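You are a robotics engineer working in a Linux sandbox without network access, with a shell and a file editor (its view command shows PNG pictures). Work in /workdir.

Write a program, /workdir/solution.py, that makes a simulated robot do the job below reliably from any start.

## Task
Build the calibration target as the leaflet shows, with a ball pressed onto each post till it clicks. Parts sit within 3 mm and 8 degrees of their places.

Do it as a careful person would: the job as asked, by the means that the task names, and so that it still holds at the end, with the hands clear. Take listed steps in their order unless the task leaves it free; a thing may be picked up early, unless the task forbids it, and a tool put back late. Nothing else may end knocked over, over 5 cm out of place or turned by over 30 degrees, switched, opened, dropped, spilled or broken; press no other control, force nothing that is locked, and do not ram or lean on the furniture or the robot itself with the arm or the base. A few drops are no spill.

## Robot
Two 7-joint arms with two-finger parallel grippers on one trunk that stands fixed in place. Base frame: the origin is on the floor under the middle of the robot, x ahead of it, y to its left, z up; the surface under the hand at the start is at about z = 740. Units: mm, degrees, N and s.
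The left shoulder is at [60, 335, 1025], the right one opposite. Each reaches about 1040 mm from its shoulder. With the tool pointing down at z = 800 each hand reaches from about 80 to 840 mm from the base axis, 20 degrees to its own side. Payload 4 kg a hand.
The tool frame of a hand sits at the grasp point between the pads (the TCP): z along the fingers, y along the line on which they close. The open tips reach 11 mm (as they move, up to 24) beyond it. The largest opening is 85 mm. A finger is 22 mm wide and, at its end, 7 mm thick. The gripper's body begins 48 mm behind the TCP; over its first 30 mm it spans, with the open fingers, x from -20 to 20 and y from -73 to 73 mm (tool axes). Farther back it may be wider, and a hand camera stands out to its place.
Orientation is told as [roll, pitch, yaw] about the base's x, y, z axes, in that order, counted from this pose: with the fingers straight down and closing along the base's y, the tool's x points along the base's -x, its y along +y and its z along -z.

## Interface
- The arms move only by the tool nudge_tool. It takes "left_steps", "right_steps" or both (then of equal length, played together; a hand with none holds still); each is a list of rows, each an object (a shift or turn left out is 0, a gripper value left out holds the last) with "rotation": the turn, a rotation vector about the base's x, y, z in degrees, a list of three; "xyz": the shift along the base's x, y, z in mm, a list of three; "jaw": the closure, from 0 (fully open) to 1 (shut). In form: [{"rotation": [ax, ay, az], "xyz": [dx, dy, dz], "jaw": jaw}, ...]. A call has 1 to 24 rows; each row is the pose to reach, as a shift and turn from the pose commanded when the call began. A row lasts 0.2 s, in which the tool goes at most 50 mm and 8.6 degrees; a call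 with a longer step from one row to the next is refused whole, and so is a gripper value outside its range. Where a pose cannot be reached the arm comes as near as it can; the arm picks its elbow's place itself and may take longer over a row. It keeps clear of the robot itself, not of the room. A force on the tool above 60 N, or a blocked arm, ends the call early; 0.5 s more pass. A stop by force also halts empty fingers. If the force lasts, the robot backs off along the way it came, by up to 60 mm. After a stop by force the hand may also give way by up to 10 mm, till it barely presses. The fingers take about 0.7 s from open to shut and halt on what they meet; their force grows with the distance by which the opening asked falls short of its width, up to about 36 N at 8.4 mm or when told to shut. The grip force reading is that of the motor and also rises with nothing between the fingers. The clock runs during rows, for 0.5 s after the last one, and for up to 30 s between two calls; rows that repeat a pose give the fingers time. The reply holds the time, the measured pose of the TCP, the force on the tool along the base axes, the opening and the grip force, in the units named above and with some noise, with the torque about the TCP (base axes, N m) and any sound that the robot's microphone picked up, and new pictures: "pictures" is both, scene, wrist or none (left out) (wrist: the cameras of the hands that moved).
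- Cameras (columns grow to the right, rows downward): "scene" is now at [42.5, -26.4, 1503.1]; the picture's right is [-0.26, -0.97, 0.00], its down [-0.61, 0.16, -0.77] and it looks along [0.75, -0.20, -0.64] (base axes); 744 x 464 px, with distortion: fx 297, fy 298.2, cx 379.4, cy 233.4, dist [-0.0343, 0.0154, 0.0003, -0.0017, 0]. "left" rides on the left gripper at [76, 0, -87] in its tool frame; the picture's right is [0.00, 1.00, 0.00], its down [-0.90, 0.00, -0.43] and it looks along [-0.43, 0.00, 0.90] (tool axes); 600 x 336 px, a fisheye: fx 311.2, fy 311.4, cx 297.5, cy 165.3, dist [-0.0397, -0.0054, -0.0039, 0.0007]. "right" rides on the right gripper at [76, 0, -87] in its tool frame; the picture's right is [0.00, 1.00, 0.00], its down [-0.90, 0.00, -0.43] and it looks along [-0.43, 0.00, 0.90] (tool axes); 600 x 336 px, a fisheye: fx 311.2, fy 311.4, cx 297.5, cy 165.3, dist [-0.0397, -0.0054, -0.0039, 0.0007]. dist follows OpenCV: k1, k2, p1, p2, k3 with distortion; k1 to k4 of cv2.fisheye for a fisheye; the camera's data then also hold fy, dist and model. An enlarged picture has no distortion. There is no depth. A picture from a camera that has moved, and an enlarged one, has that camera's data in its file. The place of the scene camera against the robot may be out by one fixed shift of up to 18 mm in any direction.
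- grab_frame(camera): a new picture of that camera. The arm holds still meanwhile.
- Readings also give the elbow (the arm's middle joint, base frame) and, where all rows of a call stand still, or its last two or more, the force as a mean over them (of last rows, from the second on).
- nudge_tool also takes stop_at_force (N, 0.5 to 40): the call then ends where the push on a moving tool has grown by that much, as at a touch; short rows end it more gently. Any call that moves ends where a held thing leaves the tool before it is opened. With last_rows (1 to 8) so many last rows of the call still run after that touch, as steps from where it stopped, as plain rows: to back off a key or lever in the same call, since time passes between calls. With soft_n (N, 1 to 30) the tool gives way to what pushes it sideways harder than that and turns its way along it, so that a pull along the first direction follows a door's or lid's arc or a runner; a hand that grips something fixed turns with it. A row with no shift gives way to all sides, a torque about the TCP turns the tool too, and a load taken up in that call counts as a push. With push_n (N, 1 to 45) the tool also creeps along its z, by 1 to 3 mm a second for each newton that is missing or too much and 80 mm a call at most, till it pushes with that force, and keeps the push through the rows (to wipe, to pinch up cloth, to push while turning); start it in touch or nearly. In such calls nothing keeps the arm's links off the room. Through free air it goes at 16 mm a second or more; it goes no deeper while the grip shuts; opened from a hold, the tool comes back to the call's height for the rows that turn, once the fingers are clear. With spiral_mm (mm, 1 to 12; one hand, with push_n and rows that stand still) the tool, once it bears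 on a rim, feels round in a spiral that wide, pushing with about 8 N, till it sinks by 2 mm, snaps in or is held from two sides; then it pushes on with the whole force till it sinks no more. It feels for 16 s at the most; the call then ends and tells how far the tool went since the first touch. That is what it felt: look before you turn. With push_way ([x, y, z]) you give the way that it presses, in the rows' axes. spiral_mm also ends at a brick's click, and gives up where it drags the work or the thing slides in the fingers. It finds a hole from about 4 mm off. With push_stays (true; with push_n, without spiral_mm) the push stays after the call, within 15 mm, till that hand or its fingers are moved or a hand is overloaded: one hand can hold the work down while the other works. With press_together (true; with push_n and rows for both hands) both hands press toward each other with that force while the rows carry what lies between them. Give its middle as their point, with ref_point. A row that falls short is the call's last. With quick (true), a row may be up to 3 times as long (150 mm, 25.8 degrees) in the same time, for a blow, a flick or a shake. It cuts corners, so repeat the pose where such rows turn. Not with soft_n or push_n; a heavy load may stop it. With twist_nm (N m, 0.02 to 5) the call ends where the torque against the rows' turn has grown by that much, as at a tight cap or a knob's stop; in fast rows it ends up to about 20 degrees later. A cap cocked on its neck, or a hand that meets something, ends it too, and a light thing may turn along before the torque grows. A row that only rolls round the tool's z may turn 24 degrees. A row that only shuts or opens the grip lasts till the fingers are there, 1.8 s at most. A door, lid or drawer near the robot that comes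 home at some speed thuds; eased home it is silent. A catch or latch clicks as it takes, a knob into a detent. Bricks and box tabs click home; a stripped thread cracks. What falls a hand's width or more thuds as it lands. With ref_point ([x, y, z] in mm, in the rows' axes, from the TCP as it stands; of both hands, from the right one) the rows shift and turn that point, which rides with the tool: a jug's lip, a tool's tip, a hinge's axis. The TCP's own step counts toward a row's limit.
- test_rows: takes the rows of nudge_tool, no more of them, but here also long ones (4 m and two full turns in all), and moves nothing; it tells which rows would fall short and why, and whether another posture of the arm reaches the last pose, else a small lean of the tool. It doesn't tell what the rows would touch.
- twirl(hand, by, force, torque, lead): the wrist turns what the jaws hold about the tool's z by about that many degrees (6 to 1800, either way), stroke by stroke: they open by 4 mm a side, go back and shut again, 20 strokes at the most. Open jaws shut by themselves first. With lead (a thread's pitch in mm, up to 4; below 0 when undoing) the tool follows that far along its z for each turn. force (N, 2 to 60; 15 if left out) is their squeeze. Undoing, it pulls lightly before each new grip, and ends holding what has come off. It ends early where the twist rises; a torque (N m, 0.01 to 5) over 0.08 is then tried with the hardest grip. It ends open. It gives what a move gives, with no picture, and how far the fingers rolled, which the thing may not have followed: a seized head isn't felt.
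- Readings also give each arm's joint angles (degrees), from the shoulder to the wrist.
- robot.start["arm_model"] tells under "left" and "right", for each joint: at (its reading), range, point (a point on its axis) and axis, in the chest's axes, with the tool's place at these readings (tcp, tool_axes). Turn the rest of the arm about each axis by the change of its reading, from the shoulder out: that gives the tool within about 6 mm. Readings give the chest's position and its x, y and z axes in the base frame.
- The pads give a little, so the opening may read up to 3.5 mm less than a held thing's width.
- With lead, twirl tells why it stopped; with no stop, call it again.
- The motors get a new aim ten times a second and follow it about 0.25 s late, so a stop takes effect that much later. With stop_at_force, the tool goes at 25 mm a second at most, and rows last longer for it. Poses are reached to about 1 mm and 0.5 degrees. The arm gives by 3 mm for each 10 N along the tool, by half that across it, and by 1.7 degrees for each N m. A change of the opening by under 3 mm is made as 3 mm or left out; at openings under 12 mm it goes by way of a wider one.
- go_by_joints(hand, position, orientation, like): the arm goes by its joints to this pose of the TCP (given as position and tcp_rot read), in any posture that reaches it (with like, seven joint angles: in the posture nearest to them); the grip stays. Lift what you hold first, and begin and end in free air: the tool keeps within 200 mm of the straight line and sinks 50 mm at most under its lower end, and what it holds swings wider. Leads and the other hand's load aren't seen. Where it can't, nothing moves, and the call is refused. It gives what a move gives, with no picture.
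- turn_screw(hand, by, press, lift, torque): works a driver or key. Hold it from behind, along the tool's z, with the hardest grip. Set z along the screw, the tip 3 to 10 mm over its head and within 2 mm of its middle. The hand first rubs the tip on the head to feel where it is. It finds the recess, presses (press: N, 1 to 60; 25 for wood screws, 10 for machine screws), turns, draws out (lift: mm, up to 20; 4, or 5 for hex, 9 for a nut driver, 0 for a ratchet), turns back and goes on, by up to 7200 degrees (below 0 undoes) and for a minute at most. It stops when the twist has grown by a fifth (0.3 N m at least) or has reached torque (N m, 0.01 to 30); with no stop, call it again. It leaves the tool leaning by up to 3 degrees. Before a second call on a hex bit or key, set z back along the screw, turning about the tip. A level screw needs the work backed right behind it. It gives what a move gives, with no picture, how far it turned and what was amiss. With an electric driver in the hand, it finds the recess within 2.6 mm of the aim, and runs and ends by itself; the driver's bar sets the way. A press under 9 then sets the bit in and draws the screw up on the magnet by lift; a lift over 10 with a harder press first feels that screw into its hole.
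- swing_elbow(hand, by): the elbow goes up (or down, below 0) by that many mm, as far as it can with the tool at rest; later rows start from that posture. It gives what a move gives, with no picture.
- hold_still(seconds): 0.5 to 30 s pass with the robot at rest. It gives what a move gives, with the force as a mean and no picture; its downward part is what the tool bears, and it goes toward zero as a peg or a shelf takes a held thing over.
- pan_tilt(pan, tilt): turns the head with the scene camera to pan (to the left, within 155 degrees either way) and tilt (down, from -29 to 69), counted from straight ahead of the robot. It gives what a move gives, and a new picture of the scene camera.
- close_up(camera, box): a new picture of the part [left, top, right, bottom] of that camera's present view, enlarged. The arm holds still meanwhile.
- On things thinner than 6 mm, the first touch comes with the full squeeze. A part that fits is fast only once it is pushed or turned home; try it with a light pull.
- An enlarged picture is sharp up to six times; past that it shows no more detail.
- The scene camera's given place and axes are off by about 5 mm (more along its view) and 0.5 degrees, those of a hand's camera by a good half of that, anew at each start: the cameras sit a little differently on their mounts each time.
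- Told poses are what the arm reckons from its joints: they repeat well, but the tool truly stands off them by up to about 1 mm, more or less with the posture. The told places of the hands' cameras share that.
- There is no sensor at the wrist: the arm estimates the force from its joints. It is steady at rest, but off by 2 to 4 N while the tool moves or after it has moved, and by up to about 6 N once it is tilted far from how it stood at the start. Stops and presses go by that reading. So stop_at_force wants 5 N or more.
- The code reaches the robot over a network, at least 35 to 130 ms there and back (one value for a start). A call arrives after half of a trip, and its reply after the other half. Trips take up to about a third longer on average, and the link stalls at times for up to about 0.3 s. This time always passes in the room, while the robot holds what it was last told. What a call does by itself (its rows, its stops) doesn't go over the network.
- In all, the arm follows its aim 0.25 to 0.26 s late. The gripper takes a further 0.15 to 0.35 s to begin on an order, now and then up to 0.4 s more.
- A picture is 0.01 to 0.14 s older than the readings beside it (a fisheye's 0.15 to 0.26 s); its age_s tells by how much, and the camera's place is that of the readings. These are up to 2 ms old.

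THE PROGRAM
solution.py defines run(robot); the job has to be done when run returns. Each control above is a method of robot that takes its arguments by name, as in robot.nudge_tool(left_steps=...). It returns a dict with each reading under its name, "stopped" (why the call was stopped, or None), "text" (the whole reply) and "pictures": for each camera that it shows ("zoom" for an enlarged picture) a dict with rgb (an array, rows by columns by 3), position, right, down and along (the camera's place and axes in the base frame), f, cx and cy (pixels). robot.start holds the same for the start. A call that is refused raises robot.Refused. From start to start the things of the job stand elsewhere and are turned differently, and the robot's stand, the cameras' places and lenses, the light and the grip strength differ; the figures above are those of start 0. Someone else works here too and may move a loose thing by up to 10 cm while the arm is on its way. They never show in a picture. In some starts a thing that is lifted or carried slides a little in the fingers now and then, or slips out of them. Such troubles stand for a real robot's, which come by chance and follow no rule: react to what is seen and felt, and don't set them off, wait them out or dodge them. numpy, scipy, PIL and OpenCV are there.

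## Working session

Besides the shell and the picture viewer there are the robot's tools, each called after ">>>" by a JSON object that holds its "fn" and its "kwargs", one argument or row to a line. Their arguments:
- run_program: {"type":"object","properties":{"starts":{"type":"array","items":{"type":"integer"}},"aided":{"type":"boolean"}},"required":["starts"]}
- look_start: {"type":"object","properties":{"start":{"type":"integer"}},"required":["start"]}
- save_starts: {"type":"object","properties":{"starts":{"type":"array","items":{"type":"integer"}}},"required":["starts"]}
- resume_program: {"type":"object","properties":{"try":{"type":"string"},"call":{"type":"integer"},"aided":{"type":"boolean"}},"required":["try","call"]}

Start 0 reads:
time: 0.0
left_position: [517.4, 166.1, 993.3]
left_tcp_rot: [0.0, 0.0, 0.0]
left_wrist_force: [0.0, 0.0, 0.0]
left_wrist_torque: [0.0, 0.0, 0.0]
left_gripper_width: 85.3
left_gripper_force: 0.1
left_joint angles: [-4.8, 32.3, -41.0, 80.8, 21.3, 74.8, 142.6]
left_elbow: [279.9, 354.9, 1382.9]
right_position: [486.1, -243.6, 1075.4]
right_tcp_rot: [0.0, -0.1, 0.0]
right_wrist_force: [0.0, 0.0, 0.0]
right_wrist_torque: [0.0, 0.0, 0.0]
right_gripper_width: 85.3
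right_gripper_force: 0.1
right_joint angles: [-28.9, 30.7, -68.6, 79.4, 28.4, 88.4, 142.6]
right_elbow: [239.0, -439.0, 1390.1]
chest position: [-0.1, 0.0, 1024.7]
chest axes: [[1.0, 0.0004, 0.0], [-0.0004, 1.0, 0.0], [0.0, 0.0, 1.0]]
head pan, tilt: [-15.0, 39.5]
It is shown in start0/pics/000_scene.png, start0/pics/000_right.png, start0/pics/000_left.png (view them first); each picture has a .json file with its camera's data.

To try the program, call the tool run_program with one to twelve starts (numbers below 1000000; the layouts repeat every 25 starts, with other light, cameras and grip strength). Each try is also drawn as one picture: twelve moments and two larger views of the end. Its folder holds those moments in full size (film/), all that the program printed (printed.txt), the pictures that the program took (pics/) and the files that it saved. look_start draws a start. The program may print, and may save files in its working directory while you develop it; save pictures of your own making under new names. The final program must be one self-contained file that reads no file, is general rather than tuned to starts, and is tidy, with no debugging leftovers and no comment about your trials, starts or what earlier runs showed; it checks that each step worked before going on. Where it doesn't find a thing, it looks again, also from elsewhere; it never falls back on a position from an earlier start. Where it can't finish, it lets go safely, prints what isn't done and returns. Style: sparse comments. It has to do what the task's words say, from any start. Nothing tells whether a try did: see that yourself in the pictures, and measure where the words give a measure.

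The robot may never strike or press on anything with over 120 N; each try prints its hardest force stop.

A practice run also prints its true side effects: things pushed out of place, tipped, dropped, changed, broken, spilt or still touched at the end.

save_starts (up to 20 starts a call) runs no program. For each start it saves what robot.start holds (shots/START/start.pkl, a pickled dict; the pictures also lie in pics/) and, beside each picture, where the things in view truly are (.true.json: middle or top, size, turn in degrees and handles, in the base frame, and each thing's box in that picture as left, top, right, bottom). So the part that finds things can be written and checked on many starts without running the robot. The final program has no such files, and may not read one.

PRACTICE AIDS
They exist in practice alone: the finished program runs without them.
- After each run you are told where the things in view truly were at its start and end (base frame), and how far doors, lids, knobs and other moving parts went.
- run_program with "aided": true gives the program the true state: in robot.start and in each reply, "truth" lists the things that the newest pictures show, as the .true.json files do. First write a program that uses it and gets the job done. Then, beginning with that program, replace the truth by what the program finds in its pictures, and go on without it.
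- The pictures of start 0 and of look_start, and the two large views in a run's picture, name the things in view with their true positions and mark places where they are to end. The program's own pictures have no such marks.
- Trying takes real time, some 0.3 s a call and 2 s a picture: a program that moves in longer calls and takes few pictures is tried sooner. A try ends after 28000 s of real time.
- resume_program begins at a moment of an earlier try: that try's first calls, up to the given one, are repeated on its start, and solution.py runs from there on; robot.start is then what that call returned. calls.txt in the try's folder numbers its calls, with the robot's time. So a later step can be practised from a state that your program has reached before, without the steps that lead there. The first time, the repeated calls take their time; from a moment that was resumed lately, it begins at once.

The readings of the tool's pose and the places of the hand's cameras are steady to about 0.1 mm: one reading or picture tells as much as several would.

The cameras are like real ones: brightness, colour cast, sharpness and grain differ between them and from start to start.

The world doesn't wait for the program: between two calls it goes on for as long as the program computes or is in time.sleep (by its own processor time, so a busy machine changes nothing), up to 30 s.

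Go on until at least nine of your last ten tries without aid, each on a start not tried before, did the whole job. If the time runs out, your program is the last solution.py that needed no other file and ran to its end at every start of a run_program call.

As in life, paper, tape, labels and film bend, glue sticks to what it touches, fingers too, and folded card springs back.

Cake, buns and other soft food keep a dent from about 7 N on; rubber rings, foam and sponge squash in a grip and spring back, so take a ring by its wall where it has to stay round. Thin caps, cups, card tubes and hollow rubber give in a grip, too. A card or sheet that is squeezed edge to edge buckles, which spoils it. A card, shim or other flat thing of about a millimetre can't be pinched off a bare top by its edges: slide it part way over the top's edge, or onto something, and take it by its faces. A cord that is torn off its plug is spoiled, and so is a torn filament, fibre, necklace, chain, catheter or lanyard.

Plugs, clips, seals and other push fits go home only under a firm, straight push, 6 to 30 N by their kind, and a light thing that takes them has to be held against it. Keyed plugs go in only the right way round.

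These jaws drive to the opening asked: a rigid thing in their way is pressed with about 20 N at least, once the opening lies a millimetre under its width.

```bash
cd /workdir; ls -laR . | head -50; cat start0/pics/*.json; nproc; free -g; python3 -c "import sys,cv2,scipy,numpy;print(sys.version,cv2.__version__,scipy.__version__,numpy.__version__)"
```

```text
.:
total 16
drwxr-xr-x  4 agent agent 4096 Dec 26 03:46 .
drwxr-xr-x 22 root  root  4096 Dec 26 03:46 ..
drwxr-xr-x  2 agent agent 4096 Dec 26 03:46 pics
drwxr-xr-x  3 agent agent 4096 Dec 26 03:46 start0

./pics:
total 8
drwxr-xr-x 2 agent agent 4096 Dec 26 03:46 .
drwxr-xr-x 4 agent agent 4096 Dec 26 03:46 ..

./start0:
total 12
drwxr-xr-x 3 agent agent 4096 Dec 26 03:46 .
drwxr-xr-x 4 agent agent 4096 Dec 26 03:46 ..
drwxr-xr-x 2 agent agent 4096 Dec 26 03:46 pics

./start0/pics:
total 1048
drwxr-xr-x 2 agent agent   4096 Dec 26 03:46 .
drwxr-xr-x 3 agent agent   4096 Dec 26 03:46 ..
-rw-r--r-- 1 agent agent    271 Jan  1  1970 000_left.json
-rw-r--r-- 1 agent agent 285046 Jan  1  1970 000_left.png
-rw-r--r-- 1 agent agent    272 Jan  1  1970 000_right.json
-rw-r--r-- 1 agent agent 234934 Jan  1  1970 000_right.png
-rw-r--r-- 1 agent agent    274 Jan  1  1970 000_scene.json
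-rw-r--r-- 1 agent agent 527250 Jan  1  1970 000_scene.png
{"position": [442.4, 165.4, 1080.4], "right": [-0.0017, 1.0, 0.0002], "down": [0.9026, 0.0015, 0.4305], "along": [0.4305, 0.0008, -0.9026], "f": 311.2, "cx": 297.5, "cy": 165.3, "fy": 311.4, "dist": [-0.0397, -0.0054, -0.0039, 0.0007], "model": "fisheye", "age_s": 0.219}{"position": [410.1, -244.1, 1161.3], "right": [-0.0005, 1.0, 0.0004], "down": [0.9017, 0.0002, 0.4323], "along": [0.4323, 0.0006, -0.9017], "f": 311.2, "cx": 297.5, "cy": 165.3, "fy": 311.4, "dist": [-0.0397, -0.0054, -0.0039, 0.0007], "model": "fisheye", "age_s": 0.207}{"position": [42.5, -26.4, 1503.1], "right": [-0.2593, -0.9658, 0.0], "down": [-0.6142, 0.1649, -0.7717], "along": [0.7453, -0.2001, -0.636], "f": 297.0, "cx": 379.4, "cy": 233.4, "fy": 298.2, "dist": [-0.0343, 0.0154, 0.0003, -0.0017, 0], "model": "radial", "age_s": 0.034}2
               total        used        free      shared  buff/cache   available
Mem:               3           0           3           0           0           3
Swap:              0           0           0
3.13.15 (main, Aug  5 2026, 12:25:43) [GCC 15.3.0] 4.12.0 1.16.1 2.3.5
```

View /workdir/start0/pics/000_scene.png

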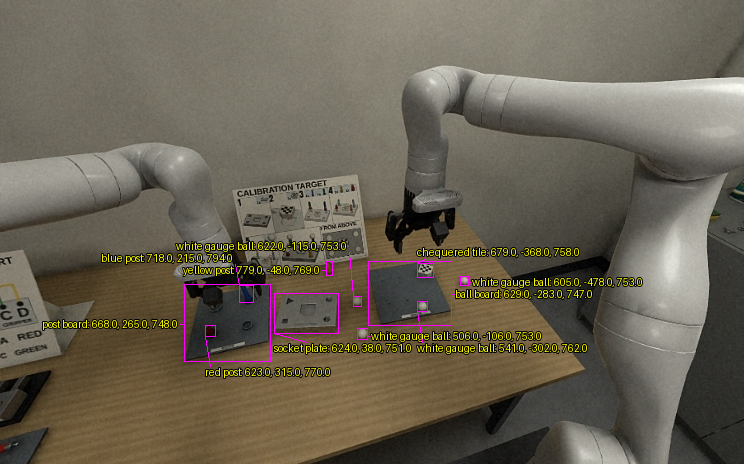

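View /workdir/start0/pics/000_right.png

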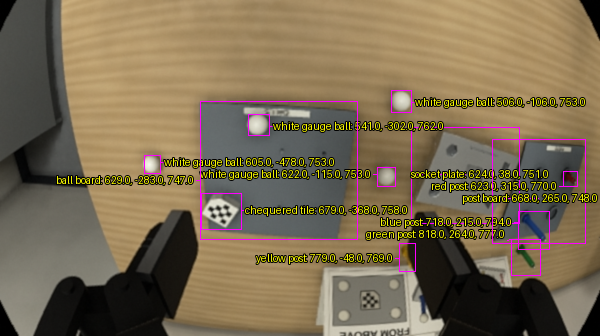

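View /workdir/start0/pics/000_left.png

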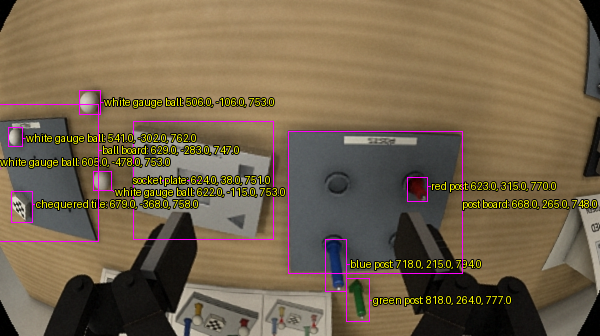

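>>> {"fn": "save_starts", "kwargs": {
  "starts": [0,1,2,3,4,5,6,7,8,9,10,11,12,13,14,15,16,17,18,19]
}}

```text
shots/0: start.pkl, pics/000_scene.true.json, pics/000_right.true.json, pics/000_left.true.json
shots/1: start.pkl, pics/000_scene.true.json, pics/000_right.true.json, pics/000_left.true.json
shots/2: start.pkl, pics/000_scene.true.json, pics/000_right.true.json, pics/000_left.true.json
shots/3: start.pkl, pics/000_scene.true.json, pics/000_right.true.json, pics/000_left.true.json
shots/4: start.pkl, pics/000_scene.true.json, pics/000_right.true.json, pics/000_left.true.json
shots/5: start.pkl, pics/000_scene.true.json, pics/000_right.true.json, pics/000_left.true.json
shots/6: start.pkl, pics/000_scene.true.json, pics/000_right.true.json, pics/000_left.true.json
shots/7: start.pkl, pics/000_scene.true.json, pics/000_right.true.json, pics/000_left.true.json
shots/8: start.pkl, pics/000_scene.true.json, pics/000_right.true.json, pics/000_left.true.json
shots/9: start.pkl, pics/000_scene.true.json, pics/000_right.true.json, pics/000_left.true.json
shots/10: start.pkl, pics/000_scene.true.json, pics/000_right.true.json, pics/000_left.true.json
shots/11: start.pkl, pics/000_scene.true.json, pics/000_right.true.json, pics/000_left.true.json
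shots/12: start.pkl, pics/000_scene.true.json, pics/000_right.true.json, pics/000_left.true.json
shots/13: start.pkl, pics/000_scene.true.json, pics/000_right.true.json, pics/000_left.true.json
shots/14: start.pkl, pics/000_scene.true.json, pics/000_right.true.json, pics/000_left.true.json
shots/15: start.pkl, pics/000_scene.true.json, pics/000_right.true.json, pics/000_left.true.json
shots/16: start.pkl, pics/000_scene.true.json, pics/000_right.true.json, pics/000_left.true.json
shots/17: start.pkl, pics/000_scene.true.json, pics/000_right.true.json, pics/000_left.true.json
shots/18: start.pkl, pics/000_scene.true.json, pics/000_right.true.json, pics/000_left.true.json
shots/19: start.pkl, pics/000_scene.true.json, pics/000_right.true.json, pics/000_left.true.json
```

>>> {"fn": "save_starts", "kwargs": {
  "starts": [20,21,22,23,24]
}}

```text
shots/20: start.pkl, pics/000_scene.true.json, pics/000_right.true.json, pics/000_left.true.json
shots/21: start.pkl, pics/000_scene.true.json, pics/000_right.true.json, pics/000_left.true.json
shots/22: start.pkl, pics/000_scene.true.json, pics/000_right.true.json, pics/000_left.true.json
shots/23: start.pkl, pics/000_scene.true.json, pics/000_right.true.json, pics/000_left.true.json
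shots/24: start.pkl, pics/000_scene.true.json, pics/000_right.true.json, pics/000_left.true.json
```

>>> {"fn": "look_start", "kwargs": {
  "start": 1
}}

```text
time: 0.0
left_position: [506.9, 338.9, 1051.2]
left_tcp_rot: [0.0, 0.0, 0.0]
left_wrist_force: [0.0, 0.0, 0.0]
left_wrist_torque: [0.0, 0.0, 0.0]
left_gripper_width: 85.3
left_gripper_force: 0.0
left_joint angles: [-41.6, 36.8, -74.4, 80.5, 35.3, 88.5, 149.7]
left_elbow: [238.0, 502.0, 1365.0]
right_position: [524.1, -143.8, 1019.8]
right_tcp_rot: [0.0, 0.0, 0.1]
right_wrist_force: [0.0, 0.0, 0.0]
right_wrist_torque: [0.0, 0.0, 0.0]
right_gripper_width: 85.3
right_gripper_force: 0.1
right_joint angles: [0.0, 32.2, -38.2, 74.4, 19.6, 79.8, 142.8]
right_elbow: [280.9, -336.9, 1383.0]
chest position: [0.0, -0.1, 1025.0]
chest axes: [[1.0, 0.0004, 0.0], [-0.0004, 1.0, 0.0], [0.0, 0.0, 1.0]]
head pan, tilt: [-0.2, 50.8]
pictures: runs/003_start1/pics/000_scene.png, runs/003_start1/pics/000_right.png, runs/003_start1/pics/000_left.png
```

```bash
cd /workdir; cat shots/0/pics/000_scene.true.json; echo; cat shots/0/pics/000_left.true.json; echo; ls shots/0 shots/0/pics; python3 -c "
import pickle
s=pickle.load(open('shots/0/start.pkl','rb'))
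for k,v in s.items():
    if k=='pictures':
        for c,p in v.items(): print(c,{a:(b if a!='rgb' else b.shape) for a,b in p.items()})
    else: print(k,v)
"
```

```text
{"time_s": 0.0, "things": [{"name": "socket plate", "centre": [624.0, 38.0, 751.0], "size": [176.0, 120.0, 22.0], "yaw": -103.0, "tilt": 0, "foot_top_z": [740.0, 762.0], "box": [274, 293, 338, 333]}, {"name": "red post", "centre": [623.0, 315.0, 770.0], "size": [16.0, 16.0, 42.0], "yaw": -90.0, "tilt": 0, "foot_top_z": [749.0, 791.0], "box": [205, 325, 215, 336]}, {"name": "yellow post", "centre": [779.0, -48.0, 769.0], "size": [21.0, 18.0, 58.0], "yaw": 176.0, "tilt": 0, "foot_top_z": [740.0, 798.0], "box": [326, 261, 332, 275]}, {"name": "green post", "centre": [818.0, 264.0, 777.0], "size": [21.0, 24.0, 74.0], "yaw": 60.0, "tilt": 0, "foot_top_z": [740.0, 814.0]}, {"name": "blue post", "centre": [718.0, 215.0, 794.0], "size": [20.0, 20.0, 90.0], "yaw": -90.0, "tilt": 0, "foot_top_z": [749.0, 839.0], "box": [239, 285, 253, 302]}, {"name": "chequered tile", "centre": [679.0, -368.0, 758.0], "size": [44.0, 44.0, 18.0], "yaw": -35.0, "tilt": 0, "foot_top_z": [749.0, 767.0], "box": [417, 263, 433, 277]}, {"name": "white gauge ball", "centre": [506.0, -106.0, 753.0], "size": [28.0, 28.0, 26.0], "yaw": 27.0, "tilt": 0, "foot_top_z": [740.0, 766.0], "box": [357, 328, 367, 339]}, {"name": "white gauge ball", "centre": [605.0, -478.0, 753.0], "size": [28.0, 28.0, 26.0], "yaw": -14.0, "tilt": 0, "foot_top_z": [740.0, 766.0], "box": [460, 276, 468, 285]}, {"name": "white gauge ball", "centre": [541.0, -302.0, 762.0], "size": [28.0, 28.0, 26.0], "yaw": -118.0, "tilt": 0, "foot_top_z": [749.0, 775.0], "box": [417, 301, 427, 311]}, {"name": "white gauge ball", "centre": [622.0, -115.0, 753.0], "size": [28.0, 28.0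, 26.0], "yaw": -110.0, "tilt": 0, "foot_top_z": [740.0, 766.0], "box": [353, 296, 361, 306]}, {"name": "post board", "centre": [668.0, 265.0, 748.0], "size": [220.0, 220.0, 17.0], "yaw": -90.0, "tilt": 0, "foot_top_z": [740.0, 757.0], "box": [184, 284, 270, 361]}, {"name": "ball board", "centre": [629.0, -283.0, 747.0], "size": [220.0, 220.0, 15.0], "yaw": -93.0, "tilt": 0, "foot_top_z": [740.0, 755.0], "box": [368, 261, 451, 325]}]}
{"time_s": 0.0, "things": [{"name": "socket plate", "centre": [624.0, 38.0, 751.0], "size": [176.0, 120.0, 22.0], "yaw": -103.0, "tilt": 0, "foot_top_z": [740.0, 762.0], "box": [133, 121, 273, 239]}, {"name": "red post", "centre": [623.0, 315.0, 770.0], "size": [16.0, 16.0, 42.0], "yaw": -90.0, "tilt": 0, "foot_top_z": [749.0, 791.0], "box": [407, 177, 427, 201]}, {"name": "yellow post", "centre": [779.0, -48.0, 769.0], "size": [21.0, 18.0, 58.0], "yaw": 176.0, "tilt": 0, "foot_top_z": [740.0, 798.0]}, {"name": "green post", "centre": [818.0, 264.0, 777.0], "size": [21.0, 24.0, 74.0], "yaw": 60.0, "tilt": 0, "foot_top_z": [740.0, 814.0], "box": [346, 278, 369, 321]}, {"name": "blue post", "centre": [718.0, 215.0, 794.0], "size": [20.0, 20.0, 90.0], "yaw": -90.0, "tilt": 0, "foot_top_z": [749.0, 839.0], "box": [325, 239, 346, 291]}, {"name": "chequered tile", "centre": [679.0, -368.0, 758.0], "size": [44.0, 44.0, 18.0], "yaw": -35.0, "tilt": 0, "foot_top_z": [749.0, 767.0], "box": [11, 191, 32, 222]}, {"name": "white gauge ball", "centre": [506.0, -106.0, 753.0], "size": [28.0, 28.0, 26.0], "yaw": 27.0, "tilt": 0, "foot_top_z": [740.0, 766.0], "box": [79, 90, 100, 114]}, {"name": "white gauge ball", "centre": [605.0, -478.0, 753.0], "size": [28.0, 28.0, 26.0], "yaw": -14.0, "tilt": 0, "foot_top_z": [740.0, 766.0], "box": [-16, 162, -6, 175]},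 {"name": "white gauge ball", "centre": [541.0, -302.0, 762.0], "size": [28.0, 28.0, 26.0], "yaw": -118.0, "tilt": 0, "foot_top_z": [749.0, 775.0], "box": [8, 127, 22, 146]}, {"name": "white gauge ball", "centre": [622.0, -115.0, 753.0], "size": [28.0, 28.0, 26.0], "yaw": -110.0, "tilt": 0, "foot_top_z": [740.0, 766.0], "box": [93, 171, 111, 190]}, {"name": "post board", "centre": [668.0, 265.0, 748.0], "size": [220.0, 220.0, 17.0], "yaw": -90.0, "tilt": 0, "foot_top_z": [740.0, 757.0], "box": [288, 131, 462, 273]}, {"name": "ball board", "centre": [629.0, -283.0, 747.0], "size": [220.0, 220.0, 15.0], "yaw": -93.0, "tilt": 0, "foot_top_z": [740.0, 755.0], "box": [-4, 104, 98, 241]}]}
shots/0:
pics
start.pkl

shots/0/pics:
000_left.json
000_left.png
000_left.true.json
000_right.json
000_right.png
000_right.true.json
000_scene.json
000_scene.png
000_scene.true.json
stopped None
text time: 0.0
left_position: [517.4, 166.1, 993.3]
left_tcp_rot: [0.0, 0.0, 0.0]
left_wrist_force: [0.0, 0.0, 0.0]
left_wrist_torque: [0.0, 0.0, 0.0]
left_gripper_width: 85.3
left_gripper_force: 0.1
left_joint angles: [-4.8, 32.3, -41.0, 80.8, 21.3, 74.8, 142.6]
left_elbow: [279.9, 354.9, 1382.9]
right_position: [486.1, -243.6, 1075.4]
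right_tcp_rot: [0.0, -0.1, 0.0]
right_wrist_force: [0.0, 0.0, 0.0]
right_wrist_torque: [0.0, 0.0, 0.0]
right_gripper_width: 85.3
right_gripper_force: 0.1
right_joint angles: [-28.9, 30.7, -68.6, 79.4, 28.4, 88.4, 142.6]
right_elbow: [239.0, -439.0, 1390.1]
chest position: [-0.1, 0.0, 1024.7]
chest axes: [[1.0, 0.0004, 0.0], [-0.0004, 1.0, 0.0], [0.0, 0.0, 1.0]]
head pan, tilt: [-15.0, 39.5]
time 0.0
left_position [517.4, 166.1, 993.3]
left_tcp_rot [0.0, 0.0, 0.0]
left_wrist_force [0.0, 0.0, 0.0]
left_wrist_torque [0.0, 0.0, 0.0]
left_gripper_width 85.3
left_gripper_force 0.1
left_joint angles [-4.8, 32.3, -41.0, 80.8, 21.3, 74.8, 142.6]
left_elbow [279.9, 354.9, 1382.9]
right_position [486.1, -243.6, 1075.4]
right_tcp_rot [0.0, -0.1, 0.0]
right_wrist_force [0.0, 0.0, 0.0]
right_wrist_torque [0.0, 0.0, 0.0]
right_gripper_width 85.3
right_gripper_force 0.1
right_joint angles [-28.9, 30.7, -68.6, 79.4, 28.4, 88.4, 142.6]
right_elbow [239.0, -439.0, 1390.1]
chest position [-0.1, 0.0, 1024.7]
chest axes [[1.0, 0.0004, 0.0], [-0.0004, 1.0, 0.0], [0.0, 0.0, 1.0]]
head pan, tilt [-15.0, 39.5]
scene {'position': array([  42.5,  -26.4, 1503.1]), 'right': array([-0.2593, -0.9658,  0.    ]), 'down': array([-0.6142,  0.1649, -0.7717]), 'along': array([ 0.7453, -0.2001, -0.636 ]), 'f': 297.0, 'cx': 379.4, 'cy': 233.4, 'fy': 298.2, 'dist': array([-0.0343,  0.0154,  0.0003, -0.0017,  0.    ]), 'model': 'radial', 'age_s': 0.034, 'rgb': (464, 744, 3)}
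right {'position': array([ 410.1, -244.1, 1161.3]), 'right': array([-5.e-04,  1.e+00,  4.e-04]), 'down': array([9.017e-01, 2.000e-04, 4.323e-01]), 'along': array([ 4.323e-01,  6.000e-04, -9.017e-01]), 'f': 311.2, 'cx': 297.5, 'cy': 165.3, 'fy': 311.4, 'dist': array([-0.0397, -0.0054, -0.0039,  0.0007]), 'model': 'fisheye', 'age_s': 0.207, 'rgb': (336, 600, 3)}
left {'position': array([ 442.4,  165.4, 1080.4]), 'right': array([-1.7e-03,  1.0e+00,  2.0e-04]), 'down': array([0.9026, 0.0015, 0.4305]), 'along': array([ 4.305e-01,  8.000e-04, -9.026e-01]), 'f': 311.2, 'cx': 297.5, 'cy': 165.3, 'fy': 311.4, 'dist': array([-0.0397, -0.0054, -0.0039,  0.0007]), 'model': 'fisheye', 'age_s': 0.219, 'rgb': (336, 600, 3)}
arm_model {'left': {'at': [-4.77, 32.25, -41.0, 80.78, 21.28, 74.79, 142.61], 'range': [[-175.0, 175.0], [-126.0, 126.0], [-175.0, 175.0], [2.0, 145.0], [-175.0, 175.0], [-117.0, 117.0], [-175.0, 175.0]], 'point': [[60.0, 330.0, -128.4], [59.6, 335.4, 0.0], [170.9, 351.0, 177.9], [279.7, 355.3, 358.1], [436.4, 228.1, 305.7], [517.5, 165.9, 277.9], [517.5, 165.8, 110.5]], 'axis': [[0.0, 0.0, -1.0], [-0.0832, 0.9965, 0.0], [0.5318, 0.0444, 0.8457], [0.4901, 0.7983, -0.3501], [0.7669, -0.5858, -0.2621], [0.6071, 0.7946, 0.0002], [0.0003, 0.0, -1.0]], 'slides': [False, False, False, False, False, False, False], 'tcp': [517.5, 165.8, -31.6], 'tool_axes': [[-1.0, -0.0002, -0.0003], [-0.0002, 1.0, 0.0], [0.0003, 0.0, -1.0]]}, 'right': {'at': [-28.9, 30.68, -68.56, 79.41, 28.43, 88.42, 142.58], 'range': [[-175.0, 175.0], [-126.0, 126.0], [-175.0, 175.0], [2.0, 145.0], [-175.0, 175.0], [-117.0, 117.0], [-175.0, 175.0]], 'point': [[60.0, -330.0, -128.4], [57.4, -334.7, 0.0], [148.3, -392.2, 180.9], [238.9, -439.5, 364.9], [401.2, -308.6, 362.7], [485.3, -244.2, 360.0], [485.6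, -244.0, 192.5]], 'axis': [[0.0, 0.0, 1.0], [0.4832, 0.8755, 0.0], [-0.4467, 0.2466, -0.86], [-0.5242, 0.7068, 0.4749], [-0.7947, -0.6064, 0.0253], [-0.6066, 0.795, -0.0012], [-0.0025, -0.0004, 1.0]], 'slides': [False, False, False, False, False, False, False], 'tcp': [486.0, -244.0, 50.5], 'tool_axes': [[-1.0, 0.0012, -0.0025], [0.0012, 1.0, 0.0004], [0.0025, 0.0004, -1.0]]}}
```

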